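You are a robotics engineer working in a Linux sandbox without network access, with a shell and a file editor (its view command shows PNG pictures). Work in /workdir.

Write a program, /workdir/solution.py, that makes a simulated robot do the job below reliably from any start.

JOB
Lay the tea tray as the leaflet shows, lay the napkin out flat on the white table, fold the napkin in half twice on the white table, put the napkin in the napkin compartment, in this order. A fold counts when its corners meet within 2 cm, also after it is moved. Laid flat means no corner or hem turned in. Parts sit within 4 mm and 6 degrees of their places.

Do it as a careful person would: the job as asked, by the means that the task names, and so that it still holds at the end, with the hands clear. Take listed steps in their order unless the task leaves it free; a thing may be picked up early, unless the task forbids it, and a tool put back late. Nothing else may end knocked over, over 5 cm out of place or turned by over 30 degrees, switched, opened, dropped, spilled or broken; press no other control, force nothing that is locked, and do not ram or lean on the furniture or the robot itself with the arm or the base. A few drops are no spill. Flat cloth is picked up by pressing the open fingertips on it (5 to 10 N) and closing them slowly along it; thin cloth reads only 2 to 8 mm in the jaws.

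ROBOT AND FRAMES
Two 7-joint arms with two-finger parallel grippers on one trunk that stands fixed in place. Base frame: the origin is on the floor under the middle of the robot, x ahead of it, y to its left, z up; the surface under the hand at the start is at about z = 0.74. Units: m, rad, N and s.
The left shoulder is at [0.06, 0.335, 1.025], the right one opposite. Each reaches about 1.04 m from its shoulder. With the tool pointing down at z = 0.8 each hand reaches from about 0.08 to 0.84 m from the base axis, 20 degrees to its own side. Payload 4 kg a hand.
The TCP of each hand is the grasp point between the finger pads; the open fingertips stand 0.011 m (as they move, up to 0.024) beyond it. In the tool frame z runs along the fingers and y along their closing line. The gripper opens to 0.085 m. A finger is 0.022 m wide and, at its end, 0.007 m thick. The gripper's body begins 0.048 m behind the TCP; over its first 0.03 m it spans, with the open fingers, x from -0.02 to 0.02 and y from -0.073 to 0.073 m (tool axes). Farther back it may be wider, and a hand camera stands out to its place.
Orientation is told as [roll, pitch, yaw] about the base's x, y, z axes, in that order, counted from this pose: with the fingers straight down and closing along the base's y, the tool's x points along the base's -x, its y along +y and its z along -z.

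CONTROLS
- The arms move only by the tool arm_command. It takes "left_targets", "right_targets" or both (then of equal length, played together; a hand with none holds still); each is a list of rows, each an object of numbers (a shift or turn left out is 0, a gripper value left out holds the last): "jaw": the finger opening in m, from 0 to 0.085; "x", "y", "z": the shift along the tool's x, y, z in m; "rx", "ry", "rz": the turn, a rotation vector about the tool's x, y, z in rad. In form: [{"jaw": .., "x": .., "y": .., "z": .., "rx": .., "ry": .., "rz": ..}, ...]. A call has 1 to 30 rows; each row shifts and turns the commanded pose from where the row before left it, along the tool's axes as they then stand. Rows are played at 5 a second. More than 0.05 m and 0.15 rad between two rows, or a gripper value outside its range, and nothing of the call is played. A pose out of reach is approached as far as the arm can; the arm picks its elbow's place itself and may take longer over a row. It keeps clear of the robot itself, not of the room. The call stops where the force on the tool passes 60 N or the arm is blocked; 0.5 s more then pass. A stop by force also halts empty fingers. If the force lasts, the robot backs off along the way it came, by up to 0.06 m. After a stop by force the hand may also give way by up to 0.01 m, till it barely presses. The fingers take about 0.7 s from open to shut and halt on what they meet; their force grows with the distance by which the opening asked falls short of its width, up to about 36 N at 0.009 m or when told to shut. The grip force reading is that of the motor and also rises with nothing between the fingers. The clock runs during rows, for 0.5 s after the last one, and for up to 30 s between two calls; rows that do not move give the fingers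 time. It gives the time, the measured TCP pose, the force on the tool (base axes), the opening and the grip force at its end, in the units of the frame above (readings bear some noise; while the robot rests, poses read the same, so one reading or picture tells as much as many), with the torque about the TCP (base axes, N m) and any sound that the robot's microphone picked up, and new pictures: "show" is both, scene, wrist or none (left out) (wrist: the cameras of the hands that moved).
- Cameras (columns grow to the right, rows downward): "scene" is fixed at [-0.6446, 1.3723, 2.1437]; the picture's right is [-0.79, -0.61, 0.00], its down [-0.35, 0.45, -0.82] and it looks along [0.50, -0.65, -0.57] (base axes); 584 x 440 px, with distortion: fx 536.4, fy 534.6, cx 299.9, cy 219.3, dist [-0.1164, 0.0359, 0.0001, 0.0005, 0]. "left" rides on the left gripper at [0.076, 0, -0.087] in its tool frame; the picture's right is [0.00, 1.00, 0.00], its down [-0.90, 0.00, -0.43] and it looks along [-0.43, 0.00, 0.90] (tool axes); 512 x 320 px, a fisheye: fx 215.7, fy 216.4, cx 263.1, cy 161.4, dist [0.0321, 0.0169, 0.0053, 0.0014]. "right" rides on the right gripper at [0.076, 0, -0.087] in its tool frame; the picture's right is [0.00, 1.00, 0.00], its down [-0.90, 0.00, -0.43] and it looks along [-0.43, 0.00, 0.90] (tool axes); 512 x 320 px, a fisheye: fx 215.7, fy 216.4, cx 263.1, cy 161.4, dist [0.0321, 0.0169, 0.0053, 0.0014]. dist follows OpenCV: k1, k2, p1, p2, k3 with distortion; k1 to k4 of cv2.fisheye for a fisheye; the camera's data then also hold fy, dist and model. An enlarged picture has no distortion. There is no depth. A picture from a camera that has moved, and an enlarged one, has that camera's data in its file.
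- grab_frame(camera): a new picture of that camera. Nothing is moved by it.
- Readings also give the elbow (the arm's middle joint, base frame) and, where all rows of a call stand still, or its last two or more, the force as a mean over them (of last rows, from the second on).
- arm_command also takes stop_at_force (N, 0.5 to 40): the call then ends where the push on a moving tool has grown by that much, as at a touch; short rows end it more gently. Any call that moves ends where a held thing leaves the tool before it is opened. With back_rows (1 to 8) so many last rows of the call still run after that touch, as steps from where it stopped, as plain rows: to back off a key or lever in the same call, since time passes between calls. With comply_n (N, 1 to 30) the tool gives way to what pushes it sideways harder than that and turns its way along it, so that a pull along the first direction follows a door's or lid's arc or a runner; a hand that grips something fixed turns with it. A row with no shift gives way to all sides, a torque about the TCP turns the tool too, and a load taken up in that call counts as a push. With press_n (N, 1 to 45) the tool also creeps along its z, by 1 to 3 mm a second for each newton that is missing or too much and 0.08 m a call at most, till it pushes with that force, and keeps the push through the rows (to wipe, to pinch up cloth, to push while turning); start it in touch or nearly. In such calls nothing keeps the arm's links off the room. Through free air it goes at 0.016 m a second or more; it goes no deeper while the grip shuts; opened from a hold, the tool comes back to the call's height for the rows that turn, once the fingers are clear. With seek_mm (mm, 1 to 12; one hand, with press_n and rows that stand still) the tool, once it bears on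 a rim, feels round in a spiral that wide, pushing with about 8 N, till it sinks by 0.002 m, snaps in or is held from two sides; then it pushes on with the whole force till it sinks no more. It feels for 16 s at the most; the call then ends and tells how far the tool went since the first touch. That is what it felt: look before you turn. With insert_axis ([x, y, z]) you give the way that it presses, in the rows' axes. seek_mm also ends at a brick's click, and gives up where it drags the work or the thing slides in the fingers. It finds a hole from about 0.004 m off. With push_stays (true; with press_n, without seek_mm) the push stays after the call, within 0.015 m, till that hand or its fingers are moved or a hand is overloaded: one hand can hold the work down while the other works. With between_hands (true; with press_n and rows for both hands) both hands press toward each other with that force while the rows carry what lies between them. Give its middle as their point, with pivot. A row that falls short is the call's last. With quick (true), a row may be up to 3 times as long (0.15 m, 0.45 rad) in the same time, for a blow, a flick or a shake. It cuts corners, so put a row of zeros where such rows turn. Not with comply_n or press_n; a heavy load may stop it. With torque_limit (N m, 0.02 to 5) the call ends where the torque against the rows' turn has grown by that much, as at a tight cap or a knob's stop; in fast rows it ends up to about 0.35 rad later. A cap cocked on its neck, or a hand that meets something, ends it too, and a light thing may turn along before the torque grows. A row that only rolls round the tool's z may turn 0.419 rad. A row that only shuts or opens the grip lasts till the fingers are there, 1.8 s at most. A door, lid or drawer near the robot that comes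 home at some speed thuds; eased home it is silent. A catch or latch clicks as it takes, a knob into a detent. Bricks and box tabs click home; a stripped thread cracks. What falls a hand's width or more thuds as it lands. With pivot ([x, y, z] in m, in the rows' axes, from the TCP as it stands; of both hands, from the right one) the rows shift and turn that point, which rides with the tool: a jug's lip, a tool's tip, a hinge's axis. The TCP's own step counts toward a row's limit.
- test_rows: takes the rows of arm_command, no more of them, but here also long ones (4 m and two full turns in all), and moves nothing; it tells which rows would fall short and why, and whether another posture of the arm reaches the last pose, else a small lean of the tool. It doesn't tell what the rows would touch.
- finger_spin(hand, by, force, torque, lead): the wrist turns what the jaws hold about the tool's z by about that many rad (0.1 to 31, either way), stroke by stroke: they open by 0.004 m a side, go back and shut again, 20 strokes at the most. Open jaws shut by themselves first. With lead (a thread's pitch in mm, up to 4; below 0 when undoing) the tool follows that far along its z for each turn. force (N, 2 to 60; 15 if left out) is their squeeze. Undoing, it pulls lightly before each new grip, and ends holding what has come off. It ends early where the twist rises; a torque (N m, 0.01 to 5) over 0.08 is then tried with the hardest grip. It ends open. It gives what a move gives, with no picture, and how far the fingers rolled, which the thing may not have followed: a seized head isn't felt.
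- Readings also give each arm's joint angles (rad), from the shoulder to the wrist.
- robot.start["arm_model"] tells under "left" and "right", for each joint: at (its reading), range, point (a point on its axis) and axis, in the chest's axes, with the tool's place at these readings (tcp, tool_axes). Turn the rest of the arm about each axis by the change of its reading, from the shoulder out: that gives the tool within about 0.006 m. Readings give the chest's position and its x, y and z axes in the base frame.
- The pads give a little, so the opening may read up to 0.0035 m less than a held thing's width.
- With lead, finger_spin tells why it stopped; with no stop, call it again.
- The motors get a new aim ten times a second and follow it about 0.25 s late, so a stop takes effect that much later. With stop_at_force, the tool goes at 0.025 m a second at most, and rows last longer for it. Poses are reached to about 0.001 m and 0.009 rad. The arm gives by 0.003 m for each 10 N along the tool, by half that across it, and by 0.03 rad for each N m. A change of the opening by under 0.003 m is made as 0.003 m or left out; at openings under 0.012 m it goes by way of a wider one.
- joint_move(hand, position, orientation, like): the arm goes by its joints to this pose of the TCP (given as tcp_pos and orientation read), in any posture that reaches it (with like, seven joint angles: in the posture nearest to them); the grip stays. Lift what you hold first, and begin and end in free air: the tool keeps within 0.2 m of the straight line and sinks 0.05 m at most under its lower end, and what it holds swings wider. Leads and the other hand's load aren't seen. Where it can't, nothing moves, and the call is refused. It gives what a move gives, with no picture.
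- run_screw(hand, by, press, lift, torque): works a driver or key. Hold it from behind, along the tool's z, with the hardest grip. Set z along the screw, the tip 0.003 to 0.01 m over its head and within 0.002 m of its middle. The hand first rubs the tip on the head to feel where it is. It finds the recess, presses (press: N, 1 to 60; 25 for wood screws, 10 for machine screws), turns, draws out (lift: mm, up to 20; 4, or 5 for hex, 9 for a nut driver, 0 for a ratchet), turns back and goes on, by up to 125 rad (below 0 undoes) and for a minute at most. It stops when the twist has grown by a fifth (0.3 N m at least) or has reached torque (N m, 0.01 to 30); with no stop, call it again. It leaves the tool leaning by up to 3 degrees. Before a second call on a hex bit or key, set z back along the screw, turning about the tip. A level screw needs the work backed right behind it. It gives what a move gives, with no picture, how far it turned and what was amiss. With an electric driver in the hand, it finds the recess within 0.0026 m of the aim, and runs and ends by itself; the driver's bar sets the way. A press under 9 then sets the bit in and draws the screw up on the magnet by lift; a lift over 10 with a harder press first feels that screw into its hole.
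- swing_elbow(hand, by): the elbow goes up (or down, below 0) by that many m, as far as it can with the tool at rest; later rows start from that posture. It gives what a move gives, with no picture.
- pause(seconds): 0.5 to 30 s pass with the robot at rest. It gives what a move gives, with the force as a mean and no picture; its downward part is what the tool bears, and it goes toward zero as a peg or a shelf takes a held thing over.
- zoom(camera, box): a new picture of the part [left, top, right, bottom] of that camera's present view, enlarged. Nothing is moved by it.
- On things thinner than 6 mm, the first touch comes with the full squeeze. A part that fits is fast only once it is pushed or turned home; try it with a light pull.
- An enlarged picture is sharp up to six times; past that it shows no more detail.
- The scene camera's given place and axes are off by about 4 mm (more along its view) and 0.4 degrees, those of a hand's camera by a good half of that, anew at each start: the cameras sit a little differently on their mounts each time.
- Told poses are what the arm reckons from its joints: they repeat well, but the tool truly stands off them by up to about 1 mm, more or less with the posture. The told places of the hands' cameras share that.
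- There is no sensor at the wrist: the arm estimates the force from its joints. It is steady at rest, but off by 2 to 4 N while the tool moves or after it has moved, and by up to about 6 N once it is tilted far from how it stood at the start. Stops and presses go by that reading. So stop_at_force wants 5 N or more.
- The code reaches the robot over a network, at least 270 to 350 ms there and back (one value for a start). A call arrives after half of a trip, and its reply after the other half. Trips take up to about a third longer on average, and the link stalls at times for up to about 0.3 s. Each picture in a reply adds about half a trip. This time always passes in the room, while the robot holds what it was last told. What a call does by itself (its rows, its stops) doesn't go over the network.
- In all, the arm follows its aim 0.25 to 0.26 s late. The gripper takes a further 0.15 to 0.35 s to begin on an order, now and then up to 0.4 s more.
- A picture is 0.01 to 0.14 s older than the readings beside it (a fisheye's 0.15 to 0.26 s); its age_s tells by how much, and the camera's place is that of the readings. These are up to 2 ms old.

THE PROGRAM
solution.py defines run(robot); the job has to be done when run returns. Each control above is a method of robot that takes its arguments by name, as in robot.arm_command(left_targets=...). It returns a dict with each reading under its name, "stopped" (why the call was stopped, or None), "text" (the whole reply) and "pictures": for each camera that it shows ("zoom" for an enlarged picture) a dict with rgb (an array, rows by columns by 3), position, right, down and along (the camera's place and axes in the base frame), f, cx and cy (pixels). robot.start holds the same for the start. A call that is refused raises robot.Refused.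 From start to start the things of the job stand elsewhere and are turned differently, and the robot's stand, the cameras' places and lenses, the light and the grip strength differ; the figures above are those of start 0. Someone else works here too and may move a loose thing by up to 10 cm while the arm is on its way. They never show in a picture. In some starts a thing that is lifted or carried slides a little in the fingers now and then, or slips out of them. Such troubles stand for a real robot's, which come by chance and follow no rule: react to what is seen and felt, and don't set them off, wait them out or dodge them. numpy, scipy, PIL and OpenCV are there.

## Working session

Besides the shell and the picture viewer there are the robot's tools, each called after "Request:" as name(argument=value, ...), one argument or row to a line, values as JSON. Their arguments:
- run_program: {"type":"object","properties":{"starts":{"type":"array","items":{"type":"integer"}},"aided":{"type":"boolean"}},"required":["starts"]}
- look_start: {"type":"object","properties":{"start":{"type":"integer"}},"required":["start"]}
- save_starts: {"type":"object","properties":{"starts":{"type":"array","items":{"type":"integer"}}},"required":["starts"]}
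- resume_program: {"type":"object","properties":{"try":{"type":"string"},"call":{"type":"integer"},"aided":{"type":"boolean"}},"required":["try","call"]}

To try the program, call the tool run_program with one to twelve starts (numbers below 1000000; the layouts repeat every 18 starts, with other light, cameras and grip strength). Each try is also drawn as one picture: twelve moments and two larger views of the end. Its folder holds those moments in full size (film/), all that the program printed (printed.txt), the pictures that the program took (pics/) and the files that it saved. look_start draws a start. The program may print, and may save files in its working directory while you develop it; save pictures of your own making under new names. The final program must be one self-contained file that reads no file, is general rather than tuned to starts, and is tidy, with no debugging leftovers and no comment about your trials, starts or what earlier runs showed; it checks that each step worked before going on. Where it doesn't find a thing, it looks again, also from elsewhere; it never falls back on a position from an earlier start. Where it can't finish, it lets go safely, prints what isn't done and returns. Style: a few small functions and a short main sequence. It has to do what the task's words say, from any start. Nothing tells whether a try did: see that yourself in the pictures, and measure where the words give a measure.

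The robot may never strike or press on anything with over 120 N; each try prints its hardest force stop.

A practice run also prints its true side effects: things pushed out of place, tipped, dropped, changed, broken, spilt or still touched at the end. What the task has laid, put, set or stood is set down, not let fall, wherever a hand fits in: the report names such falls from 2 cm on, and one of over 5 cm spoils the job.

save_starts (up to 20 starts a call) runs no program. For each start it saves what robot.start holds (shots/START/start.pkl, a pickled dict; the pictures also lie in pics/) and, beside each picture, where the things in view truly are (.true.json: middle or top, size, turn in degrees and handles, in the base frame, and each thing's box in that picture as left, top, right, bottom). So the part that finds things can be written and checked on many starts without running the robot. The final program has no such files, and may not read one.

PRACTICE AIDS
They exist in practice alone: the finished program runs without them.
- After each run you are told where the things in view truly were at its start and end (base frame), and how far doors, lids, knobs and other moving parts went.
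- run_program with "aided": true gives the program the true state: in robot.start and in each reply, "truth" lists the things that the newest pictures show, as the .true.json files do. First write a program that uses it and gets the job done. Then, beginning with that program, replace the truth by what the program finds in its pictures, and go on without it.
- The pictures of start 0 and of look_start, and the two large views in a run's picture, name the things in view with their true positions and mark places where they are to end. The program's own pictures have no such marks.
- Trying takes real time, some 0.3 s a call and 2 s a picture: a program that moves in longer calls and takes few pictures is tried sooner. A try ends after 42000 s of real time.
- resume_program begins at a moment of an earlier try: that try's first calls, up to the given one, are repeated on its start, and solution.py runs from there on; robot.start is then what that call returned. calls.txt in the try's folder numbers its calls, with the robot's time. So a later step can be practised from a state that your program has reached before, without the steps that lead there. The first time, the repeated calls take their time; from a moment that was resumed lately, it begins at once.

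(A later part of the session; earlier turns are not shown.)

```bash
cd /workdir && cat src/tray.py
```

```text
# ---------------------------------------------------------------- seeing the tray and its parts

FLOOR_Z, RIM_Z = TABLE_Z + 0.006, TABLE_Z + 0.016
TRAY, COMPARTMENT = np.array([0.335, 0.24]), np.array([0.198, 0.224])

# place: from the tray's middle, as the leaflet shows it; on: the part beneath; seat: how high the foot then stands over the tray's floor.
# grip: the width that is gripped, and the fingertips' height over the foot. sag: how far it may slide down in the fingers.
# rings: edges (height, radius, how far a spout stands out). bands: looks (colour, height, radii, weight).
Part = namedtuple("Part", "name radius height place on seat grip sag rings bands")
PARTS = [
    Part("coaster", 0.029, 0.016, (0.103, -0.0725), None, 0.0, (0.058, 0.003), 0.013, [(0.015, 0.0288, 0)],
         [("wood", 0.016, 0.013, 0.027, 1), ("wood", 0.016, 0.032, 0.036, -1), ("red", 0.016, 0, 0.016, -4)]),
    Part("teacup", 0.0275, 0.066, (0.103, -0.0725), "coaster", 0.009, (0.054, 0.036), 0.018, [(0.0655, 0.0271, 0), (0.0655, 0.0246, 0)],
         [("green", 0.066, 0.0245, 0.0272, 1.2), ("green", 0.066, 0, 0.022, -2)]),
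    Part("teacup cover", 0.028, 0.027, (0.103, -0.0725), "teacup", 0.068, (0.015, 0.017), 0.01, [(0.009, 0.0279, 0), (0.0265, 0.0075, 0)],
         [("wood", 0.011, 0.016, 0.026, 0.5), ("wood", 0.011, 0.032, 0.036, -0.5), ("red", 0.027, 0, 0.006, 0.5), ("red", 0.011, 0.016, 0.026, -1)]),
    Part("sugar pot", 0.025, 0.042, (0.103, 0.0035), None, 0.0, (0.05, 0.014), 0.018, [(0.0415, 0.0249, 0), (0.0415, 0.0223, 0)],
         [("blue", 0.042, 0.022, 0.025, 1.2), ("blue", 0.042, 0, 0.02, -2)]),
    Part("sugar pot lid", 0.025, 0.027, (0.103, 0.0035), "sugar pot", 0.035, (0.015, 0.017), 0.01, [(0.009, 0.0248, 0), (0.0265, 0.0075, 0)],
         [("blue", 0.011, 0, 0.023, 1), ("blue", 0.011, 0.029, 0.033, -1)]),
    Part("creamer", 0.022, 0.052, (0.1034, 0.074), None, 0.0, (0.04, 0.01), 0.034, [(0.052, 0.018, 0.0054), (0.052, 0.0163, 0.0054), (0.045, 0.0139, 0.001)],
         [("light", 0.052, 0.0145, 0.0175, 1.3), ("light", 0.04, 0, 0.01, -1.3), ("odd", 0.052, 0, 0.03, -3)]),
]

# Where a part stands: its middle, the height of its foot and the heading of its spout.
Stand = namedtuple("Stand", "xy z spout", defaults=(TABLE_Z, 0.0))


def tints(plan):
    """How much each spot of a map looks like each of the parts' colours."""
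    r, g, b = plan.colours().transpose(2, 0, 1)
    warm, reddish = b < 0.75 * r, g - b < 0.52 * (r - b)
    green, blue = g > 1.05 * np.maximum(r, b) + 0.01, b > 1.12 * r + 0.02
    return dict(wood=warm & ~reddish, red=warm & reddish, green=green, blue=blue & ~green,
                light=np.minimum(np.minimum(r, b), 1.15), odd=green | blue | (warm & ~reddish) | (g < 0.12))


def tray_shape(plan):
    return Shape(plan, tints(plan)["red"], "tea tray")


def spot_part(pic, part, centre, half, z):
    """Where near centre a picture looks most like a part whose foot is at z, and how much (1 at best)."""
    plans = {height: Plan(pic, centre, half + 0.036, z + height) for height in {band[1] for band in part.bands}}
    radii = 0.001 * np.hypot(*np.mgrid[-36:37, -36:37])
    likeness = 0
    for colour, height, inner, outer, weight in part.bands:
        band = (radii >= inner) & (radii <= outer)
        likeness = likeness + weight * cv2.filter2D(tints(plans[height])[colour].astype(np.float32), -1, band / band.sum())[36:-36, 36:-36]
    best = np.unravel_index(np.argmax(likeness), likeness.shape)
    return float(likeness[best]), plans[height].xy[36:-36, 36:-36][best]


def fit_rings(pic, part, stand):
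    """The stand near this one at which the part's edges show the most contrast."""
    image = cv2.GaussianBlur(pic["rgb"].astype(np.float32), (0, 0), 1.0)
    angles = np.arange(-np.pi, np.pi, np.pi / 90)

    def contrast(tries):
        total = 0
        for height, radius, spout in part.rings:
            sides = []
            for off in (-0.0006, 0.0006):
                reach = radius + spout * np.exp(-(angles / 0.335) ** 2) + off
                ring = tries[:, None, :2] + reach[:, None] * np.moveaxis(toward(angles + tries[:, 2:]), 0, -1)
                pixels = project(pic, np.dstack([ring, np.full(ring.shape[:2], stand.z + height)]))
                sides.append(cv2.remap(image, pixels.astype(np.float32), None, cv2.INTER_LINEAR))
            total = total + np.sqrt(norm(sides[0] - sides[1])).mean(1) * np.sqrt(radius)
        return total

    best = np.array([*stand.xy, stand.spout])
    spouted = any(ring[2] for ring in part.rings)
    for shift, turn in ((0.007, 0), (0.0007, np.pi), (0.001, 0.12), (0.0003, 0.03)):
        shifts = np.linspace(-shift, shift, 21 if turn == 0 else 5)
        turns = np.linspace(-turn, turn, 91 if turn > 1 else 13) if spouted and turn else [0.0]
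        tries = best + np.stack(np.meshgrid(shifts, shifts, turns), -1).reshape(-1, 3)
        best = tries[np.argmax(contrast(tries))]
    return Stand(best[:2], stand.z, best[2])


# ---------------------------------------------------------------- laying the tray

PITCHES, YAWS = np.radians(np.arange(-32, 33, 4)), np.radians(np.arange(-400, 41, 10))
SPOUT = np.pi / 2             # the heading of the creamer's spout on the tray, as the leaflet shows it


def grip_on(part, stand, yaw, pitch):
    width, height = part.grip
    return fingertips_on(stand.xy, stand.z + height, yaw, pitch, width)._replace(jaw=width + 0.016)


def gripper_balls(pose):
    """Balls (x, y, z, radius) that stand for the whole hand with its fingers."""
    half, tip = pose.jaw / 2, TIPS - 1.5 * pose.jaw ** 2
    finger = np.array([[x, half + 0.004, tip - 0.004, 0.005] for x in (-0.007, 0.007)] + [[x, half + 0.006, tip - 0.02, 0.007] for x in (-0.006, 0.006)]
                      + [[0, half + 0.012, tip - 0.04, 0.015], [0, half / 2 + 0.032, -0.05, 0.022]])
    balls = np.vstack([finger, finger * [1, -1, 1, 1], HAND_BALLS[4:]])
    return np.c_[pose.p + balls[:, :3] @ axes(pose).T, balls[:, 3]]


def clearance(balls, blocks):
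    """The least gap between balls and blocks (x, y, half length, half width, rounding, top)."""
    aside = norm(np.maximum(abs(balls[:, None, :2] - blocks[:, :2]) - blocks[:, 2:4], 0)) - blocks[:, 4]
    above = balls[:, None, 2] - blocks[:, 5]
    return (np.where(above > 0, np.hypot(np.maximum(aside, 0), above), aside) - balls[:, 3:]).min()


class Tray:
    """Finds the tray and lays it with the right hand."""

    def __init__(self, rig):
        self.rig, self.stands, self.laid = rig, {}, set()
        self.find()

    def look(self, xy, height, half, over=None):
        self.rig.settle(1.6)
        self.rig.go("right", viewpoint("right", xy if over is None else over, height, -np.pi if half > 0.2 else None))
        return self.rig.look("right", at(xy, RIM_Z), half)

    def find(self):
        """Look for the tray from place to place, and measure it from three sides."""
        for xy in np.array([[0.52, -0.16], [0.55, 0.05], [0.5, -0.3]]):
            try:
                shape = tray_shape(Plan(self.look(xy, 0.46, 0.33), xy, 0.33, RIM_Z))
                if abs(shape.area / TRAY.prod() - 1) < 0.2:
                    corners = self.rig.calibrate("right", at(shape.centre, RIM_Z), 0.22, tray_shape)
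                    self.xy, self.yaw = corners.mean(0), heading(corners[1] + corners[2] - corners[0] - corners[3])
                    return
            except Setback as setback:
                print("Looking for the tray:", setback)
        raise Setback("the tea tray was not found")

    def measure(self):
        """Look whether the tray has been shifted, and with it the parts that stand on it."""
        pic = self.look(self.xy, 0.45, 0.26, self.xy + [0.04, -0.02])
        shape = tray_shape(Plan(pic, self.xy, 0.29, RIM_Z))
        if norm(shape.corners().mean(0) - self.xy) > 0.005:
            old_xy, old_yaw = self.xy, self.yaw
            self.find()
            for name, stand in self.stands.items():
                if stand.z > TABLE_Z:
                    self.stands[name] = stand._replace(xy=self.xy + turned(stand.xy - old_xy, self.yaw - old_yaw))
        return pic

    def compartment(self):
        return self.xy + turned(-0.06 * X, self.yaw)

    def level_at(self, xy):
        return FLOOR_Z if all(abs(xy - self.xy) < TRAY / 2) else TABLE_Z

    def survey(self, wanted):
        """Find the parts that are still to be laid, from more and more places till the wanted one is seen."""
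        found = {part.name: (0.6, None) for part in PARTS if part.name not in self.laid}
        for offset in (None, (0.06, -0.24), (0.2, -0.25), (-0.08, -0.28), (0.0, 0.2)):
            centre = self.xy + (offset or 0)
            pic = self.look(centre, 0.46, 0.33) if offset else self.measure()
            for part in PARTS:
                if part.name in found:
                    found[part.name] = max(found[part.name], spot_part(pic, part, centre, 0.29, TABLE_Z), key=lambda f: f[0])
            if offset and min(score for score, _ in found.values()) > 0.7:
                break
        self.stands.update({name: Stand(xy, self.level_at(xy)) for name, (_, xy) in found.items() if xy is not None})
        if found[wanted.name][1] is None:
            raise Setback(f"the {wanted.name} was not found")

    def recognise(self, pic, part, stand):
        score, xy = spot_part(pic, part, stand.xy, 0.03, stand.z)
        if score < 0.55:
            raise Setback(f"the {part.name} is not where it was")
        return fit_rings(pic, part, stand._replace(xy=xy))

    def locate(self, part):
        """Measure a part from right above it."""
        stand = self.stands[part.name]
        over = np.maximum(stand.xy, self.xy + [-1, -0.38])
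        self.stands[part.name] = self.recognise(self.look(stand.xy, 0.29, 0.08, over), part, stand)
        return self.stands[part.name]

    def goal(self, part):
        xy = self.xy + turned(part.place, self.yaw)
        return Stand((xy + self.stands[part.on].xy) / 2 if part.on else xy, FLOOR_Z + part.seat, self.yaw + SPOUT)

    def blocks(self, moving):
        """What is in the way of a part: the other parts, the tray's rims, and the wall at the table's end."""
        others = [(*self.stands[p.name].xy, 0, 0, p.radius, self.stands[p.name].z + p.height) for p in PARTS if p is not moving and p.name in self.stands]
        rims = [(*(self.xy + x * X), 0, TRAY[1] / 2, 0.004, RIM_Z + 0.002) for x in (-0.1635, 0.043, 0.1635)]
        rims += [(*(self.xy + y * Y), TRAY[0] / 2, 0, 0.004, RIM_Z + 0.002) for y in (-0.116, 0.116)]
        return np.array(others + rims + [(*(self.xy - 0.99 * Y), 1, 0, 0.5, 3)])

    def choose_grip(self, part, stand, goal):
        """The poses in which to take a part and to set it down: clear of all else, and as upright as reach allows.
        Behind the tray the leaflet may stand close to a part's left."""
        blocks, spouted = self.blocks(part), part.rings[0][2] > 0
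        turn = wrap(goal.spout - stand.spout) if spouted else 0.0

        def cost(where, yaw, pitch):
            pose = grip_on(part, where, yaw, pitch)
            if abs(yaw - mid_yaw("right", pose)) > 2.7 or not NEAR < norm(arm_span("right", pose)) < REACH - 0.003:
                return np.inf
            on_spout = spouted and abs(np.sin(yaw - where.spout)) > 0.7
            balls = gripper_balls(pose)
            leaflet = np.array([[*(where.xy + [0.2, 0.25]), 0.2, 0.2, 0, TABLE_Z + 0.12]])
            by_leaflet = all(where.xy - self.xy > [0.17, -0.3]) * max(0, 0.012 - clearance(balls, leaflet))
            return 2 * on_spout + 100 * max(0, 0.012 - clearance(balls, blocks)) + 10 * by_leaflet + abs(pitch) / 2

        takes = np.array([[cost(stand, yaw, pitch) for yaw in YAWS] for pitch in PITCHES])
        puts = np.array([[cost(goal, yaw + turn, pitch) for yaw in YAWS] for pitch in PITCHES])
        apart = YAWS - YAWS[:, None]
        total = takes[:, :, None] + puts[:, None] + 0.03 * abs(apart + turn) + np.where(spouted & (abs(wrap(apart)) > 0.01), np.inf, 0)
        if not np.isfinite(total.min()):
            raise Setback(f"the {part.name} is out of reach")
        k, i, j = np.unravel_index(np.argmin(total), total.shape)
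        return grip_on(part, stand, YAWS[i], PITCHES[k]), grip_on(part, goal, YAWS[j] + turn, PITCHES[k])

    def route(self, part, stand, goal, take, put):
        """Poses that carry a part low over the table and round the tall things, and turn it over the empty compartment.
        They leave room for the part to sag in the fingers."""
        pitch = take.tilt @ toward(take.yaw)
        lane = at((self.xy[0] - 0.02, goal.xy[1]), put.yaw)
        knots = [at(stand.xy, take.yaw), at(np.minimum(stand.xy, [self.xy[0] + 0.12, 1]), take.yaw), at(lane, take.yaw), lane, at(goal.xy, put.yaw)]
        if norm(goal.xy - stand.xy) < 0.02 and abs(put.yaw - take.yaw) < 0.5:
            knots = [knots[0], knots[-1]]
        stops = np.vstack([np.linspace(a, b, 2 + int(norm((b - a) / [0.022, 0.022, 0.14])))[1:] for a, b in zip(knots[:1] + knots, knots)])
        blocks, feet = self.blocks(part), []
        for *xy, yaw in stops:
            ring = np.array([[*(xy + part.radius * toward(a)), TABLE_Z - part.sag, 0] for a in np.arange(12) * np.pi / 6])
            balls = np.vstack([ring, gripper_balls(grip_on(part, Stand(xy), yaw, pitch)._replace(jaw=part.grip[0]))])
            feet.append(next((up for up in np.arange(0.028, 0.15, 0.004) if clearance(balls + [0, 0, up, 0], blocks) > 0.008), 0.15))
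        feet[-1] = max(feet[-1], goal.z - TABLE_Z + part.sag + 0.008)
        steps = np.arange(len(feet))
        feet = np.max(feet - 0.025 * np.maximum(abs(steps - steps[:, None]) - 1, 0), axis=1)
        return [grip_on(part, Stand(stop[:2], TABLE_Z + up), stop[2], pitch)._replace(jaw=None) for stop, up in zip(stops, feet)]

    def holds(self, part):
        return abs(self.rig.width("right") - part.grip[0] + 0.001) < 0.006

    def take(self, part, stand, grip):
        rig = self.rig
        hover = raised(grip, part.height - part.grip[1] + 0.02)._replace(jaw=2 * part.radius + 0.016)
        rig.go("right", raised(hover, max(0, TABLE_Z + 0.15 - hover.p[2])), hover)
        if norm(self.recognise(rig.look("right", at(stand.xy, stand.z + part.height), 0.05), part, stand).xy - stand.xy) > 0.007:
            raise Setback(f"the {part.name} has been moved")
        if rig.attempt({"right": [grip]}, step=0.01, stop_at_force=12):
            raise Setback(f"the fingers met something on the way to the {part.name}")
        rig.play({"right": [{"jaw": part.grip[0] + 0.004}, {"jaw": 0.0}, {"jaw": 0.0}]})
        if not self.holds(part):
            raise Setback(f"the {part.name} is not in the fingers")

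    def set_down(self, part, grip):
        """Lower a part till it bears on something, and let it go."""
        rig = self.rig
        rig.go("right", raised(grip, min(part.sag + 0.01, rig.pose("right").p[2] - grip.p[2]))._replace(jaw=None), step=0.02)
        rig.attempt({"right": [raised(grip, -0.008)._replace(jaw=None)]}, step=0.0015, stop_at_force=6)
        self.withdraw(grip.jaw)

    def withdraw(self, jaw):
        rig = self.rig
        rig.play({"right": [{"jaw": jaw}, {"jaw": jaw}]})
        rig.attempt({"right": [raised(rig.pose("right"), max(0.05, TABLE_Z + 0.16 - rig.pose("right").p[2]))]})

    def bring(self, part, stand, goal):
        take, put = self.choose_grip(part, stand, goal)
        route = self.route(part, stand, goal, take, put)
        carrying = False
        self.rig.settle(1.6)
        try:
            self.take(part, stand, take)
            carrying = True
            self.rig.go("right", *route, step=0.025)
            self.set_down(part, put)
        except Setback:
            if carrying and self.holds(part):
                self.rig.attempt({"right": [raised(self.rig.pose("right"), 0.05), raised(take, 0.12)._replace(jaw=None)]})
                self.set_down(part, take)
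            else:
                self.withdraw(take.jaw)
            raise
        self.stands[part.name] = goal

    def misplaced(self, part, leeway):
        stand, goal = self.locate(part), self.goal(part)
        askew = abs(wrap(stand.spout - goal.spout)) if part.rings[0][2] else 0.0
        return max(norm(stand.xy - goal.xy) / 0.004, askew / np.radians(6)) > leeway

    def lay(self, part):
        """Bring a part to its place, and again till it is seen to sit there. One that was laid before is only checked, if it still does."""
        lost = part.name not in self.laid
        leeway = 0.4 if lost else 1.25 if part.on else 0.85
        self.laid.discard(part.name)
        for _ in range(9):
            try:
                if lost:
                    self.survey(part)
                if not self.misplaced(part, leeway):
                    self.laid.add(part.name)
                    return
                self.bring(part, self.stands[part.name], self.goal(part))
                self.measure()
                lost, leeway = False, min(leeway + 0.1, 0.9)
            except Setback as setback:
                print(f"Laying the {part.name}:", setback)
                lost = True
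        raise Setback(f"the {part.name} could not be laid")
```

```bash
cd /workdir && cat src/hooks.py src/m7.py; cat sm.py; cat tmp/s4.py; ls runs | tail -8
```

```text
# ---- development hooks
import time, os, builtins, json
T0=time.time(); N=[0]; RIG=[None]
def log(*a):
    with open('log.txt','a') as f: builtins.print(*a,file=f)
def print(*a): log('PRINT',*a)
def tr(rig,name):
    t=[t for t in (getattr(rig,'reply',{}).get('truth') or rig.robot.start.get('truth') or []) if t['name']==name]
    return t[0] if t else None
def variant(n):
    for k in range(1000):
        try: os.mkdir(f'/workdir/tmp/var/{k}'); return k%n
        except FileExistsError: pass
def rep(rig,tag,hands=HANDS):
    r=rig.last
    log(tag,'t',r.get('time'),'real %.0f'%(time.time()-T0),*[f"| {h[0]} jaw {1000*r[h+'_gripper_width']:.1f} p {np.round(r[h+'_tcp_pos'],3).tolist()} yaw {np.degrees(rig.pose(h).yaw):.0f} tilt {np.degrees(norm(rig.pose(h).tilt)):.0f} F {np.round(r[h+'_contact_force']).astype(int).tolist()}" for h in hands])
def hook(cls,name,before=None,after=None):
    f=getattr(cls,name)
    def g(self,*a,**k):
        if before: before(self,*a,**k)
        r=f(self,*a,**k)
        if after: after(self,r,*a,**k)
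        return r
    setattr(cls,name,g)
hook(Rig,'__init__',after=lambda s,r,*a: RIG.__setitem__(0,s))
WALL=[]
def _played(s,r,*a,**k):
    if not WALL: t=tr(s,'white table'); WALL.append(t['top'][1]-0.69 if t else -9)
    if s.last['right_elbow'][1]-WALL[0]<0.13: log('  ELBOW gap %.3f'%(s.last['right_elbow'][1]-WALL[0]),'t',s.last['time'])
    if r: log('  STOPPED',r[:110])
    for l in s.last['text'].split('\n'):
        if 'out of reach' in l: log('  REACH t',s.last['time'],l[:5],l[l.find('row'):][:160],s.last[l[:5].strip()+'_joint angles'] if l[:5].strip() in HANDS else '')
hook(Rig,'play',after=_played)
def corner_note(n):
    c=np.array(n['own_corners']); d=norm(c[:,None]-c[None])
    if d.max()<0.08:
        c=c[ORDER or np.argsort(-c[:,2])]; e=np.round(1000*(c-c.mean(0))).astype(int)
        return 'SPREAD %.0f x %s y %s z %s'%(1000*d.max(),e[:,0].tolist(),e[:,1].tolist(),np.round(1000*(c[:,2]-TABLE_Z)).astype(int).tolist())
    if n['lies_open']>0.4 and np.sort(d,1)[:,1].max()<0.05:
        pr=[(ORDER[1],ORDER[0]),(ORDER[2],ORDER[3])] if ORDER else [(i,j) for i in range(4) for j in range(i) if d[i,j]<0.05]
        return 'PAIRS %s'%[np.round(1000*(c[i]-c[j])).astype(int).tolist() for i,j in pr]
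    return 'open %.2f hems %s z %s'%(n['lies_open'],np.round(1000*norm(c-np.roll(c,1,0))).astype(int).tolist(),np.round(1000*(c[:,2]-TABLE_Z)).astype(int).tolist())
def _cloth(s,r,plan):
    if plan.xy.shape[0]<180: return
    im=np.ascontiguousarray(np.clip(plan.colours()[...,::-1]*170,0,255).astype(np.uint8))
    ij=lambda q:tuple(int(round(v)) for v in ((np.array(q[:2])-plan.xy[0,0])/plan.res)[::-1])
    for q in s.outline[::4]: cv2.circle(im,ij(q),0,(0,0,255))
    n=tr(RIG[0],'napkin')
    if n:
        for k,q in enumerate(n['own_corners']): cv2.circle(im,ij(q),4,(255,0,0),1); cv2.putText(im,str(k),tuple(np.add(ij(q),(5,0)).tolist()),0,0.5,(255,0,0))
    lo=np.maximum(np.array(ij(s.outline.min(0)))-30,0); hi=np.array(ij(s.outline.max(0)))+30
    cv2.imwrite(f'v{N[0]:02d}.png',im[lo[1]:hi[1],lo[0]:hi[0]])
    try:
        log('VIEW',N[0],'t',RIG[0].last.get('time'),'area %.2f'%s.share,'sides',np.round(1000*norm(s.corners()-np.roll(s.corners(),1,0))).astype(int).tolist(),'misfit',np.round(1000*np.array(s.misfit(NAPKIN))).astype(int).tolist()[:2],
        'over %.0f %.0f'%(1000*s.overhang(-X),1000*s.overhang(Y)) if s.share<0.6 else '',corner_note(n) if n else '','top %.0f'%(1000*(n['top_z']-TABLE_Z)) if n else '')
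    except Exception as e: log('VIEW',N[0],e)
    N[0]+=1
def tray_note(rig,tray):
    rig.reply=rig.robot.grab_frame(camera='scene'); out=[]
    t=tr(rig,'tea tray')
    for p in PARTS:
        n=tr(rig,p.name)
        if n and t: out.append('%.1f'%(1000*norm(np.array(n['centre'][:2])-t['centre'][:2]-p.place)))
    log('TRAY off',*out,'real %.0f'%(time.time()-T0))
class _Spy:
    def __init__(s,robot): s.r=robot
    def __getattr__(s,k): return getattr(s.r,k)
    def zoom(s,**k):
        RIG[0].reply=s.r.zoom(**k); return RIG[0].reply
    def swing_elbow(s,**k):
        e=RIG[0].last['right_elbow']; r=s.r.swing_elbow(**k); log('  swing',np.round(e,2).tolist(),'->',np.round(r['right_elbow'],2).tolist()); return r
    def joint_move(s,**k):
        log('  settle',k['hand'],RIG[0].last[k['hand']+'_joint angles']); return s.r.joint_move(**k)
hook(Rig,'__init__',after=lambda s,r,robot: setattr(s,'robot',_Spy(robot)))
if 'Cloth' in globals():
    hook(Cloth,'__init__',after=_cloth)
    hook(Hands,'stretch',after=lambda s,r,span: log('  stretch to %.3f got %.3f'%(span,s.span())))
    for _n in ('untangle','lay_by','unbend','fold_once','fold_twice','stow'): hook(Folder,_n,before=lambda s,*a,_n=_n,**k: log('DO',_n,'real %.0f'%(time.time()-T0),*([np.round(a[0].inward,1).tolist()] if _n=='lay_by' else [])))
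    hook(Hands,'pinch',after=lambda s,r,spots,**k: rep(s.rig,'  pinched',list(spots)))
VAR={}; ORDER=[]; SN=[0]
def snap(rig,tag,cam='right'):
    rig.reply=rig.robot.grab_frame(camera=cam); n=tr(rig,'napkin')
    cv2.imwrite(f's{SN[0]:02d}_{tag}.png',rig.reply['pictures'][cam]['rgb'][...,::-1]); SN[0]+=1
    if n: log('   snap',tag,'jaw %.1f'%(1000*rig.width(cam)),corner_note(n))
def _order(s,*a):
    c=np.array(tr(s.rig,'napkin')['own_corners']); r=np.argsort(c[:,1]); R,L=sorted(r[:2],key=lambda i:c[i,0]),sorted(r[2:],key=lambda i:c[i,0])
    ORDER[:]=[int(i) for i in (R[1],R[0],L[0],L[1])]; log('ORDER ABCD',ORDER,'z',np.round(1000*(c[ORDER,2]-TABLE_Z)).astype(int).tolist())
if 'Folder' in globals():
    hook(Folder,'fold_once',before=lambda *a: _order(*a))
    hook(Folder,'spread',before=lambda s: ORDER.clear())
    hook(Folder,'find_edge',after=lambda s,r,*a: log('edge err %.1f'%(1000*(r-tr(s.rig,'white table')['top'][0]+0.35))))
    STAGE=['']; REF=[None]; CAP=[1e9]; ZN=[0]
    def trace(rig,tag,cam='left'):
        rig.reply=rig.robot.grab_frame(camera=cam); n=tr(rig,'napkin')
        if n and ORDER:
            c=np.array(n['own_corners'])[ORDER]
            if REF[0] is None: REF[0]=at(c[3],TABLE_Z)
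            e=np.round(1000*(c-REF[0])).astype(int); d=norm(c[:,None]-c[None]).max()
            log('   tr %-9s'%tag,'jaws %.1f %.1f'%(1000*rig.width('left'),1000*rig.width('right')),'B-A',(e[1]-e[0]).tolist(),'C-D',(e[2]-e[3]).tolist(),'D',e[3].tolist(),*(['A-D',(e[0]-e[3]).tolist(),'S %.0f'%(1000*d)] if d<0.06 else []))
    def stage(name):
        def f(s,*a,**k): STAGE[0]=name; REF[0]=None
        return f
    hook(Folder,'fold_twice',before=stage('fold2'),after=stage(''))
    hook(Folder,'fold_once',before=stage('fold1'),after=lambda s,*a: (trace(s.rig,'strip'),stage('')(s)))
    hook(Rig,'play',before=lambda s,rows,**k: STAGE[0]=='fold1' and k.get('press_n') and log('   prepress Fz',[round(s.last[h+'_contact_force'][2],1) for h in rows]))
    def _bitten(s,r,hand,*a):
        if hand=='left':
            st=STAGE[0]; STAGE[0]='bite'+st; s.rig.look(hand,fingertips(s.rig.pose(hand)),0.04); STAGE[0]=st
    hook(Folder,'take_by_faces',after=_bitten)
    hook(Folder,'stow',before=stage('stow'),after=stage(''))
    hook(Folder,'recover',before=stage(''))
    hook(Hands,'check_hold',after=lambda s,r,hands,*a: STAGE[0] and trace(s.rig,STAGE[0]))
    hook(Hands,'let_go',after=lambda s,r,hands,*a: STAGE[0] and trace(s.rig,'let '+hands[0]))
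    def _looked(s,pic,hand,centre,half):
        n=tr(s,'napkin')
        with open('looks.jsonl','a') as f: builtins.print(json.dumps(dict(k=ZN[0],view=N[0],stage=STAGE[0],hand=hand,centre=centre.tolist(),half=half,order=list(ORDER),napkin=n,cam={k:np.array(v).tolist() for k,v in pic.items() if k!='rgb'})),file=f)
        ZN[0]+=1
    hook(Rig,'look',after=_looked)
    def _near(s,r,xy,out):
        n=tr(RIG[0],'napkin')
        if n and ORDER:
            c=np.array(n['own_corners'])[ORDER]; c=c[norm(c[:,:2]-r)<0.035]
            log('   corner seen; true at',np.round(1000*(c[:,:2]-r)).astype(int).tolist())
    hook(Cloth,'corner_near',after=_near)
    class TimeUp(Exception): pass
    def _cap(s):
        if time.time()-T0>CAP[0]: raise TimeUp()
    hook(Folder,'find',before=_cap)
    def close_looks(s,square,hand,z):
        c=square.corners(); STAGE[0]='close'
        for w in (Y-X,-Y-X):
            try: s.see(hand,c[np.argmax(c@w)],0.05,z)
            except Setback as e: log('close look',e)
        STAGE[0]=''
    def _gap(s,r,xy,inward):
        c=np.array(tr(RIG[0],'napkin')['own_corners']); k=np.argmin(norm(c[:,:2]-xy))
        GAPS.append('c%d gap %.1f z %.0f in %.0f'%(k,1000*r.gap,1000*(c[k,2]-TABLE_Z),1000*(c[k,:2]-r.xy)@inward))
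    GAPS=[]
    hook(Cloth,'corner',after=_gap)
    hook(Folder,'bent_corners',before=lambda *a: GAPS.clear(),after=lambda *a: log('  gaps',' | '.join(GAPS)))


_run=run
def _faults(s,square):
    over = square.sides() - NAPKIN / 2
    n=tr(s.rig,'napkin')
    log('CHECK',np.round(1000*np.array((over.max(), (over[:2] + over[2:]).max() / 2, -over.min(), square.misfit(NAPKIN / 2)[0])),1).tolist(),'leeway',s.leeway,corner_note(n) if n else '')
hook(Folder,'check_folds',before=_faults)
TR=[None]
hook(Tray,'__init__',after=lambda s,r,*a: TR.__setitem__(0,s))
hook(Folder,'__init__',before=lambda s,rig,*a: tray_note(rig,TR[0]))
hook(Folder,'spread',after=lambda s,r: log('FLAT real %.0f'%(time.time()-T0)))
hook(Folder,'fold_twice',after=lambda s,r,*a: close_looks(s,r,'left',TABLE_Z+0.003))
hook(Folder,'stow',after=lambda s,r,*a: log('DONE real %.0f'%(time.time()-T0)))
def run(robot):
    CAP[0]=3900
    try:
        _run(robot)
        log('FIRST END real %.0f'%(time.time()-T0))
        while TR[0] and time.time()-T0<3000:
            put_napkin_away(RIG[0],TR[0])
            check_tray(TR[0])
    except Setback as e:
        log('SETBACK',e)
    except TimeUp:
        log('TIME UP')
    if TR[0]: tray_note(RIG[0],TR[0])
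"""sm.py RUN [mode] [starts]: mode s = spreading, f = folding and stowing"""
import sys,glob,re
run=sys.argv[1]; mode=sys.argv[2]; only=sys.argv[3:]
for d in sorted(glob.glob(f'runs/{run}_start*')):
    st=d.split('start')[1]
    if only and st not in only: continue
    L=[re.sub(r' +',' ',l.strip()).replace(', ',',') for l in open(d+'/log.txt')]
    out=[]; seen={}
    if mode=='s':
        area=''; pins=[]; infold=False
        for l in L:
            m=re.match(r'VIEW (\d+) .*area (\S+)',l)
            if m: area='v%s:%s'%(m[1],m[2][1:] if m[2][0]=='0' else m[2])
            elif l.startswith('pinched') and not infold: out.append('p'+'/'.join(re.findall(r'jaw (\S+)',l)))
            elif l.startswith('gaps'): out.append('g'+','.join('%.0f'%float(g) for g in re.findall(r'gap (\S+)',l)))
            elif l.startswith('DO '):
                k=l.split()[1]; infold=k in('fold_once','fold_twice','stow')
                out+= [k.upper()] if infold else [area,{'untangle':'U','lay_by':'L'+l[l.find('['):].replace('0.0','0').replace('1.0','1'),'unbend':'B'}[k]]
            elif l.startswith(('FLAT','DONE','TIME','FIRST')): out.append('<'+l.replace('real ','')+'>')
            elif l.startswith(('PRINT','STOPPED','REACH','ELBOW')) and 'changed by as much' not in l:
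                k=l[:45]; seen[k]=seen.get(k,0)+1
                if seen[k]<=2: out.append('{'+l.split(': ')[-1][:60]+'}')
        print('==',st,' '.join(out[:110]))
    else:
        print('==',st); on=False; prev=''; n=0
        for l in L:
            if l.startswith('ORDER'): on=True
            if l.startswith('TRAY'): on=False
            if not on or l.startswith(('DO ','settle','swing','ORDER','CHECK')) and not l.startswith('CHECK') or 'changed by as much' in l: continue
            if l.startswith('tr '):
                tag=l.split()[1]; n=n+1 if tag==prev else 1; prev=tag
                if (tag=='fold2' and 1<n<5) or (tag=='stow' and n in(2,4)) or (tag=='fold1' and n==1) or tag=='strip' or l.startswith('tr let right'): continue
                l=l[3:].replace('jaws ','')
            if l.startswith('corner seen') and mode=='f': continue
            if l.startswith('pinched'): l='pinched '+' '.join(re.findall(r'jaw (\S+)',l))+' tilt '+' '.join(re.findall(r'tilt (\S+)',l))
            if l.startswith('CHECK'): l=l[:l.find('leeway')]
            l=re.sub(r'^VIEW (\d+) t \S+ area ',r'V\1 ',l); l=re.sub(r'sides \S+ misfit \S+ ','',l)
            print('  ',l[:120])
import sys,json,glob,re,numpy as np
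# corners just before each left face grip (x from the true edge, y from the outermost corner, z), and the outcome
for run in sys.argv[2:]:
  for d in sorted(glob.glob(f'runs/{run}_start*')):
    L=[json.loads(l) for l in open(d+'/looks.jsonl')]
    txt=open(d+'/log.txt').read().split('\n')
    trs=[l for l in txt if l.startswith('   tr ')]
    kind=sys.argv[1]; firsts=[l for k,l in enumerate(trs) if l.split()[1]==kind and (k==0 or trs[k-1].split()[1]!=kind)]
    t=json.load(open(glob.glob(d+'/pics/*scene.true.json')[0])) if glob.glob(d+'/pics/*scene.true.json') else None
    start=int(d.split('start')[1])%18
    edge={0:.245,14:.245,7:.295,11:.295,10:.295,17:.295,3:.395}.get(start)
    if edge is None:
        m=[json.load(open(f)) for f in glob.glob(f'shots/{start}/pics/*scene*.true.json')]
        m=m[0]; m=m if isinstance(m,list) else m.get('things',m)
        edge=[o for o in m if o['name']=='white table'][0]['top'][0]-0.35
    n=0; prev=None
    for l in L:
        ok=l['stage']==kind and l['half']==0.06 and l['hand']=='left'
        if ok and not prev and l['napkin'] and n<len(firsts):
            c=np.array(l['napkin']['own_corners'])[l['order']]
            c=c if kind=='stow' else c[:2]
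            y0=c[:,1].max() if kind=='stow' else c[:,1].min()
            f=re.sub(r' +',' ',firsts[n]).replace(', ',','); n+=1
            print(run,d[-3:],'x',np.round(1000*(c[:,0]-edge)).astype(int).tolist(),'y',np.round(1000*(c[:,1]-y0)).astype(int).tolist(),'z',np.round(1000*(c[:,2]-.74)).astype(int).tolist(),'->',f[f.find('jaws')+5:][:70 if kind=='stow' else 28])
        prev=ok
078_start166
078_start167
078_start168
078_start169
078_start170
078_start173
078_start175
078_start176
```

```bash
cd /workdir && python3 sm.py 078 f | grep -v '^   stow' | cut -c1-220 | head -120
```

```text
== 162
   prepress Fz [3.9,-1.0]
   pinched 2.0 2.0 tilt 0 0
   fold1 2.0 2.0 B-A [-12,13,5] C-D [-10,7,-1] D [-363,53,16]
   fold1 2.0 2.0 B-A [5,10,18] C-D [2,4,0] D [-315,47,1]
   V15 0.51 over 2 145 PAIRS [[5,10,18],[2,4,0]] top 18
   fold2 2.4 2.0 B-A [-2,5,-4] C-D [2,4,0] D [0,0,1]
   fold2 2.0 2.0 B-A [-4,-3,-8] C-D [2,4,0] D [0,5,1] A-D [5,-11,32] S 35
   let left 29.9 29.9 B-A [0,-2,-2] C-D [1,4,0] D [0,5,1] A-D [0,-1,3] S 7
   V16 0.26 over 6 3 SPREAD 7 x [0,0,1,0] y [-1,-3,4,0] z [4,2,1,1] top 17
   CHECK [2.6,1.3,1.1,3.7] 
   V17 0.25 over 2 3 SPREAD 9 x [-4,-1,2,3] y [-2,-2,5,0] z [-7,-9,-10,-13] top 14
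   let left 29.9 0.0 B-A [5,1,-5] C-D [2,11,0] D [100,-493,7] A-D [-7,3,6] S 13
   V18 0.25 over -2 7 SPREAD 14 x [-5,0,4,2] y [-2,0,7,-4] z [12,7,7,7] top 35
   DONE real 2438
   PRINT The tray is laid and the folded napkin lies in its compartment.
   FIRST END real 2451
   prepress Fz [0.9,-1.3]
   pinched 2.0 2.0 tilt 0 0
   fold1 2.0 2.0 B-A [-19,12,-2] C-D [-12,19,-4] D [-294,66,23]
   fold1 2.0 2.0 B-A [3,7,2] C-D [6,10,0] D [-253,65,1]
   V33 0.50 over 1 143 PAIRS [[3,7,2],[7,10,0]] top 18
   fold2 2.4 2.0 B-A [0,4,-3] C-D [5,8,0] D [0,0,1]
   fold2 2.0 2.0 B-A [-1,-4,-7] C-D [4,9,1] D [-4,-2,1] A-D [12,-1,33] S 35
   let left 29.9 29.9 B-A [3,-3,-4] C-D [4,9,1] D [-4,-2,1] A-D [5,6,7] S 10
   V34 0.25 over 5 1 SPREAD 10 x [1,4,0,-4] y [2,-1,5,-4] z [8,4,2,1] top 20
   CHECK [3.6,0.5,2.6,4.0] 
   V35 0.26 over 6 2 SPREAD 19 x [-3,2,-2,3] y [2,0,4,-5] z [1,1,-5,-16] top 18
   let left 29.9 0.0 B-A [6,-1,-3] C-D [1,14,1] D [100,-490,7] A-D [0,11,6] S 14
   V36 0.26 over 5 3 SPREAD 14 x [-2,4,-1,-2] y [2,1,5,-9] z [14,10,8,7] top 19
   DONE real 4078
== 163
   prepress Fz [1.2,2.5]
   pinched 2.0 2.0 tilt 0 0
   fold1 2.0 2.0 B-A [-8,6,-1] C-D [-5,8,1] D [-308,17,16]
   fold1 2.0 2.0 B-A [-2,6,8] C-D [3,5,3] D [-263,7,7]
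   V31 0.51 over 2 146 PAIRS [[-2,6,8],[3,6,3]] top 20
   fold2 3.2 2.0 B-A [-5,3,-2] C-D [1,4,3] D [0,0,7]
   fold2 2.0 2.0 B-A [-5,-1,-5] C-D [2,5,4] D [-2,3,6] A-D [7,-10,29] S 31
   let left 29.9 29.9 B-A [-1,1,-1] C-D [1,4,2] D [-2,4,5] A-D [1,0,3] S 5
   V32 0.25 over 5 1 SPREAD 5 x [1,-1,1,-1] y [-1,0,3,-1] z [8,7,7,5] top 16
   CHECK [2.0,-0.7,3.8,1.5] 
   V33 0.25 over -0 1 SPREAD 10 x [-1,-1,0,3] y [-1,-1,4,-3] z [-2,-4,-4,-11] top 15
   let left 29.9 0.0 B-A [3,2,-1] C-D [-2,6,2] D [102,-399,10] A-D [-7,1,4] S 8
   V34 0.23 over -13 8 SPREAD 8 x [-4,-1,1,3] y [-1,1,4,-2] z [14,12,12,10] top 32
   DONE real 3892
   PRINT The tray is laid and the folded napkin lies in its compartment.
   FIRST END real 3906
== 164
   prepress Fz [0.5,3.4]
   pinched 2.0 2.0 tilt 0 0
   fold1 2.0 2.0 B-A [-5,-4,3] C-D [-5,-7,-6] D [-352,44,21]
   fold1 2.0 2.0 B-A [3,-3,10] C-D [-4,-3,1] D [-303,32,1]
   V33 0.50 over 2 142 PAIRS [[3,-3,11],[-5,-3,1]] top 17
   fold2 2.3 2.0 B-A [8,-5,6] C-D [-10,-8,0] D [0,0,1]
   fold2 2.0 2.3 B-A [9,1,4] C-D [-7,-6,1] D [-5,0,1] A-D [1,-9,30] S 37
   let left 30.0 30.0 B-A [13,9,-1] C-D [-8,-7,1] D [-7,0,1] A-D [-3,1,6] S 25
   V34 0.26 over 4 7 SPREAD 25 x [-3,10,-8,0] y [0,9,-8,-1] z [7,6,2,1] top 20
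   CHECK [8.7,2.2,4.3,10.6] 
   V35 0.25 over 0 7 SPREAD 24 x [-3,8,-5,1] y [0,10,-8,-1] z [2,3,-7,-6] top 19
   let left 30.0 0.0 B-A [16,13,3] C-D [-6,-6,1] D [104,-448,7] A-D [-6,-1,4] S 25
   V36 0.24 over -1 8 SPREAD 25 x [-5,10,-6,0] y [-2,11,-7,-1] z [10,14,8,7] top 36
   DONE real 4292
   PRINT The tray is laid and the folded napkin lies in its compartment.
   FIRST END real 4304
== 165
   prepress Fz [3.1,-1.3]
   pinched 2.0 2.0 tilt 0 0
   fold1 2.0 2.0 B-A [0,-7,3] C-D [-5,-11,-4] D [-296,5,19]
   fold1 2.0 2.0 B-A [2,-5,2] C-D [-6,-9,1] D [-257,-2,1]
   V24 0.51 over 3 147 PAIRS [[3,-6,2],[-6,-9,1]] top 17
   fold2 2.0 2.0 B-A [1,-5,6] C-D [-5,-10,1] D [0,0,1]
   fold2 2.0 2.0 B-A [4,2,3] C-D [-2,-5,3] D [2,8,1] A-D [-4,-17,31] S 37
   let left 30.0 30.0 B-A [9,7,5] C-D [-3,-5,0] D [0,6,1] A-D [-10,-6,2] S 12
   V25 0.26 over 8 5 SPREAD 12 x [-7,3,1,4] y [-4,4,-3,3] z [3,8,1,1] top 20
   CHECK [6.6,4.7,1.5,6.5] 
   V26 0.26 over 8 3 SPREAD 19 x [-7,1,1,6] y [-6,5,-3,4] z [1,7,-2,-9] top 19
   let left 30.0 0.0 B-A [7,7,8] C-D [2,-2,3] D [91,-363,7] A-D [-8,-6,3] S 13
   V27 0.23 over -8 4 SPREAD 13 x [-6,1,4,1] y [-5,3,-1,1] z [9,16,8,7] top 31
   DONE real 3373
   PRINT The tray is laid and the folded napkin lies in its compartment.
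   FIRST END real 3387
== 166
   prepress Fz [0.9,3.0]
   pinched 2.0 2.0 tilt 0 0
   fold1 2.0 2.0 B-A [-16,-6,6] C-D [-17,-15,3] D [-366,47,16]
   fold1 2.0 2.0 B-A [3,-6,17] C-D [0,-15,9] D [-321,37,3]
   V17 0.51 over 3 145 PAIRS [[3,-6,17],[0,-15,8]] top 19
   fold2 2.0 2.0 B-A [12,-6,8] C-D [-4,-18,8] D [0,0,4]
   fold2 2.0 2.0 B-A [13,5,1] C-D [0,-11,3] D [-7,-2,2] A-D [10,-12,28] S 38
   let left 30.0 30.0 B-A [11,12,-3] C-D [0,-11,2] D [-7,-2,3] A-D [1,-9,3] S 19
   V18 0.26 over 4 5 SPREAD 19 x [-2,9,-3,-3] y [-5,7,-7,4] z [6,3,5,3] top 24
   CHECK [2.8,2.5,1.1,5.1] 
   V19 0.25 over 6 4 SPREAD 18 x [-3,8,-4,-1] y [-5,7,-7,4] z [-1,-2,-2,-11] top 24
   let left 30.0 0.0 B-A [11,13,0] C-D [-1,-4,0] D [100,-453,10] A-D [1,-3,1] S 19
   V20 0.25 over -3 6 SPREAD 19 x [-2,9,-4,-3] y [-3,9,-5,-1] z [11,11,10,10] top 30
   DONE real 2373
   PRINT The tray is laid and the folded napkin lies in its compartment.
   FIRST END real 2386
== 167
== 168
   prepress Fz [1.7,-0.7]
   pinched 2.0 2.0 tilt 0 0
   fold1 2.0 2.0 B-A [-4,6,-1] C-D [-22,4,1] D [-352,-5,17]
   fold1 2.0 2.0 B-A [-1,3,10] C-D [4,0,9] D [-309,-16,1]
   V18 0.50 over 4 140 PAIRS [[-1,3,10],[3,0,8]] top 18
   fold2 2.0 2.0 B-A [0,1,-1] C-D [2,-1,9] D [0,0,1]
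   fold2 2.0 2.5 B-A [-1,-1,-3] C-D [3,-1,10] D [-2,1,1] A-D [6,-13,30] S 33
   let left 30.0 30.5 B-A [2,0,-2] C-D [2,-1,6] D [-2,2,1] A-D [2,-4,9] S 10
   V19 0.25 over 4 -0 SPREAD 10 x [0,2,0,-2] y [-2,-2,1,2] z [10,8,7,1] top 12
   CHECK [2.4,0.9,2.4,2.0] 
   V20 0.25 over 4 -0 SPREAD 16 x [-2,1,-1,1] y [-1,-1,1,1] z [5,2,1,-11] top 12
   let left 30.0 0.0 B-A [3,0,-5] C-D [1,1,3] D [101,-398,7] A-D [0,0,12] S 12
   V21 0.25 over 2 3 SPREAD 11 x [-1,3,-1,-2] y [0,-1,1,-1] z [18,13,10,7] top 28
   DONE real 2782
   PRINT The tray is laid and the folded napkin lies in its compartment.
   FIRST END real 2797
== 169
   prepress Fz [0.9,1.0]
   pinched 2.1 2.1 tilt 0 0
```

```bash
cd /workdir && for r in 06 07; do grep -H '^CHECK' runs/${r}?_start*/log.txt; done | sed 's/runs\///; s/\/log.txt:CHECK//; s/leeway//; s/, /,/g' | cut -c1-140 | sort -t'S' -k2.7n | awk '{print}' | tail -70
```

```text
069_start114 [0.4,-0.7,4.0,6.7]  0.003 open 0.24 hems [6,138,126,13] z [11,6,13,12]
069_start117 [-0.1,-0.8,12.1,12.8]  0.0 open 0.24 hems [79,83,5,13] z [6,8,9,9]
069_start120 [-0.9,-4.9,9.0,7.8]  0.0015 open 0.24 hems [134,8,9,142] z [14,16,10,6]
071_start139 [5.3,1.6,2.1,2.4]  0.0 SPREAD 5 x [0,1,0,0] y [-2,2,0,-1] z [4,2,2,1]
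078_start163 [2.0,-0.7,3.8,1.5]  0.0 SPREAD 5 x [1,-1,1,-1] y [-1,0,3,-1] z [8,7,7,5]
069_start109 [2.5,0.2,2.1,2.3]  0.0 SPREAD 6 x [-1,2,0,0] y [-3,1,-1,3] z [9,8,8,8]
069_start108 [4.0,1.5,1.1,3.1]  0.0 SPREAD 7 x [-1,3,0,-3] y [0,-2,1,0] z [5,5,4,1]
069_start109 [3.8,1.3,8.0,13.0]  0.0 SPREAD 7 x [-1,2,-1,0] y [-2,5,-2,-2] z [10,9,8,7]
069_start117 [-0.7,-1.3,1.9,4.2]  0.0 SPREAD 7 x [-1,3,1,-2] y [1,0,1,-2] z [13,9,7,7]
078_start162 [2.6,1.3,1.1,3.7]  0.0 SPREAD 7 x [0,0,1,0] y [-1,-3,4,0] z [4,2,1,1]
069_start108 [5.8,1.3,9.9,9.5]  0.0 SPREAD 8 x [-2,-1,3,1] y [1,1,3,-5] z [9,8,8,7]
069_start113 [4.7,2.2,1.2,2.5]  0.0 SPREAD 8 x [0,4,-2,-2] y [-1,4,-3,-1] z [8,2,2,1]
069_start114 [9.0,-3.8,28.4,10.0]  0.0015 SPREAD 8 x [-2,-2,2,2] y [2,-2,4,-3] z [10,7,7,6]
069_start124 [5.1,4.5,2.1,8.8]  0.0015 SPREAD 8 x [0,0,0,1] y [-2,-4,4,2] z [5,4,3,1]
069_start117 [1.9,-0.2,2.9,2.1]  0.0 SPREAD 9 x [1,4,-2,-3] y [0,-2,1,2] z [8,4,2,1]
069_start114 [9.2,-2.6,22.4,13.0]  0.0 SPREAD 10 x [-4,-1,4,1] y [0,-2,5,-3] z [11,7,7,6]
071_start141 [4.3,0.3,5.5,4.2]  0.0 SPREAD 10 x [0,-3,-2,5] y [0,2,-2,1] z [7,7,3,1]
078_start162 [3.6,0.5,2.6,4.0]  0.0 SPREAD 10 x [1,4,0,-4] y [2,-1,5,-4] z [8,4,2,1]
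078_start168 [2.4,0.9,2.4,2.0]  0.0 SPREAD 10 x [0,2,0,-2] y [-2,-2,1,2] z [10,8,7,1]
069_start113 [2.5,-1.5,26.5,12.7]  0.0 SPREAD 11 x [-2,2,-1,1] y [1,6,-3,-5] z [9,7,7,6]
069_start114 [3.7,0.9,1.9,4.7]  0.0 SPREAD 11 x [-2,1,3,-3] y [-1,-6,3,3] z [10,6,1,1]
069_start124 [3.8,2.5,0.8,1.6]  0.0 SPREAD 11 x [-1,5,0,-3] y [-1,4,-5,2] z [8,3,6,4]
071_start133 [2.9,1.4,0.0,5.5]  0.0 SPREAD 11 x [-1,-1,1,0] y [-3,-4,5,4] z [9,6,8,1]
071_start140 [2.6,2.2,0.2,4.5]  0.0 SPREAD 12 x [-3,4,-2,0] y [-3,5,-5,3] z [8,1,1,1]
078_start165 [6.6,4.7,1.5,6.5]  0.0 SPREAD 12 x [-7,3,1,4] y [-4,4,-3,3] z [3,8,1,1]
069_start114 [3.0,1.1,2.2,4.6]  0.0015 SPREAD 13 x [-3,0,3,-2] y [-4,-4,5,3] z [9,6,2,1]
069_start117 [1.9,0.4,1.6,5.5]  0.0 SPREAD 13 x [-6,3,-1,4] y [-6,2,1,4] z [9,10,11,6]
078_start173 [1.7,1.5,1.2,5.5]  0.0 SPREAD 13 x [-5,6,-3,2] y [-5,3,-2,4] z [4,7,5,1]
069_start124 [9.1,-0.2,11.8,9.3]  0.0015 SPREAD 14 x [-5,0,-2,8] y [2,2,1,-4] z [19,20,18,18]
069_start114 [3.1,1.3,2.9,3.3]  0.003 SPREAD 15 x [2,8,-5,-6] y [1,1,1,-4] z [4,7,3,3]
071_start143 [8.3,4.1,-0.0,10.2]  0.0 SPREAD 15 x [-6,-2,5,2] y [-5,-5,4,6] z [9,8,10,1]
078_start170 [3.8,2.0,9.7,3.0]  0.0 SPREAD 15 x [-4,6,-2,1] y [2,2,0,-5] z [13,8,5,1]
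078_start175 [6.2,2.1,11.7,3.5]  0.0015 SPREAD 15 x [0,7,-3,-4] y [1,5,-6,-1] z [5,1,4,1]
071_start129 [1.1,-0.5,2.2,6.3]  0.0 SPREAD 16 x [0,-1,3,-3] y [1,-5,7,-3] z [11,9,12,1]
078_start169 [0.4,0.3,1.9,6.0]  0.0 SPREAD 16 x [-6,5,0,0] y [-7,4,1,3] z [5,5,4,1]
069_start120 [10.6,-3.3,17.8,14.3]  0.0 SPREAD 17 x [-9,1,5,4] y [-7,5,2,1] z [12,8,8,7]
078_start169 [1.9,1.4,9.1,4.7]  0.0 SPREAD 17 x [-4,10,-4,-3] y [0,6,-5,-2] z [5,2,3,1]
069_start108 [5.3,1.6,3.2,6.4]  0.0 SPREAD 18 x [-7,9,-3,2] y [0,-8,5,2] z [16,13,13,8]
069_start120 [8.2,2.6,2.9,7.7]  0.0 SPREAD 18 x [-7,1,1,6] y [-7,5,-2,5] z [8,2,2,1]
071_start137 [1.1,0.3,1.7,8.5]  0.0 SPREAD 19 x [-5,7,-6,3] y [-5,7,-7,5] z [4,8,3,1]
078_start166 [2.8,2.5,1.1,5.1]  0.0 SPREAD 19 x [-2,9,-3,-3] y [-5,7,-7,4] z [6,3,5,3]
069_start123 [4.7,2.7,1.1,5.2]  0.0 SPREAD 20 x [6,3,-2,-7] y [5,-1,6,-10] z [8,7,1,1]
069_start118 [3.9,3.4,0.3,6.7]  0.0 SPREAD 21 x [-1,0,0,1] y [-4,-8,4,8] z [17,15,4,1]
071_start137 [6.8,2.1,2.6,9.1]  0.0 SPREAD 21 x [1,0,-2,0] y [-14,5,4,5] z [16,7,7,6]
069_start108 [6.0,2.7,0.6,5.9]  0.0 SPREAD 22 x [-8,10,-2,0] y [-2,-10,6,7] z [10,10,6,1]
071_start130 [2.7,2.4,3.8,5.6]  0.0 SPREAD 23 x [-1,1,1,-1] y [-8,4,4,0] z [21,2,1,1]
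069_start124 [4.3,0.1,24.4,9.7]  0.0 SPREAD 25 x [-1,4,0,-4] y [17,-7,-2,-7] z [13,13,10,8]
078_start164 [8.7,2.2,4.3,10.6]  0.0 SPREAD 25 x [-3,10,-8,0] y [0,9,-8,-1] z [7,6,2,1]
069_start118 [1.0,-0.8,16.6,9.3]  0.0 SPREAD 26 x [3,-1,-2,-2] y [5,-19,6,6] z [16,15,13,10]
069_start123 [0.5,-0.1,7.6,6.5]  0.0 SPREAD 26 x [3,-1,4,-5] y [3,2,9,-15] z [14,14,8,7]
069_start120 [-0.7,-1.2,4.0,6.9]  0.0015 SPREAD 27 x [-4,-3,-11,17] y [-5,2,2,2] z [9,10,1,1]
069_start119 [8.1,2.7,2.7,13.2]  0.0 SPREAD 29 x [-7,-2,6,4] y [-6,-4,-3,13] z [20,12,1,1]
071_start128 [8.3,5.3,2.9,8.9]  0.0 SPREAD 33 x [6,-5,0,-1] y [-18,8,5,7] z [21,6,2,1]
069_start122 [3.7,0.5,10.2,6.9]  0.0 SPREAD 56 x [-6,8,-2,-1] y [-34,18,5,10] z [12,21,17,13]
069_start122 [0.8,0.7,0.5,6.6]  0.0 SPREAD 68 x [9,-3,-5,-3] y [-45,7,14,22] z [3,16,4,1]
```

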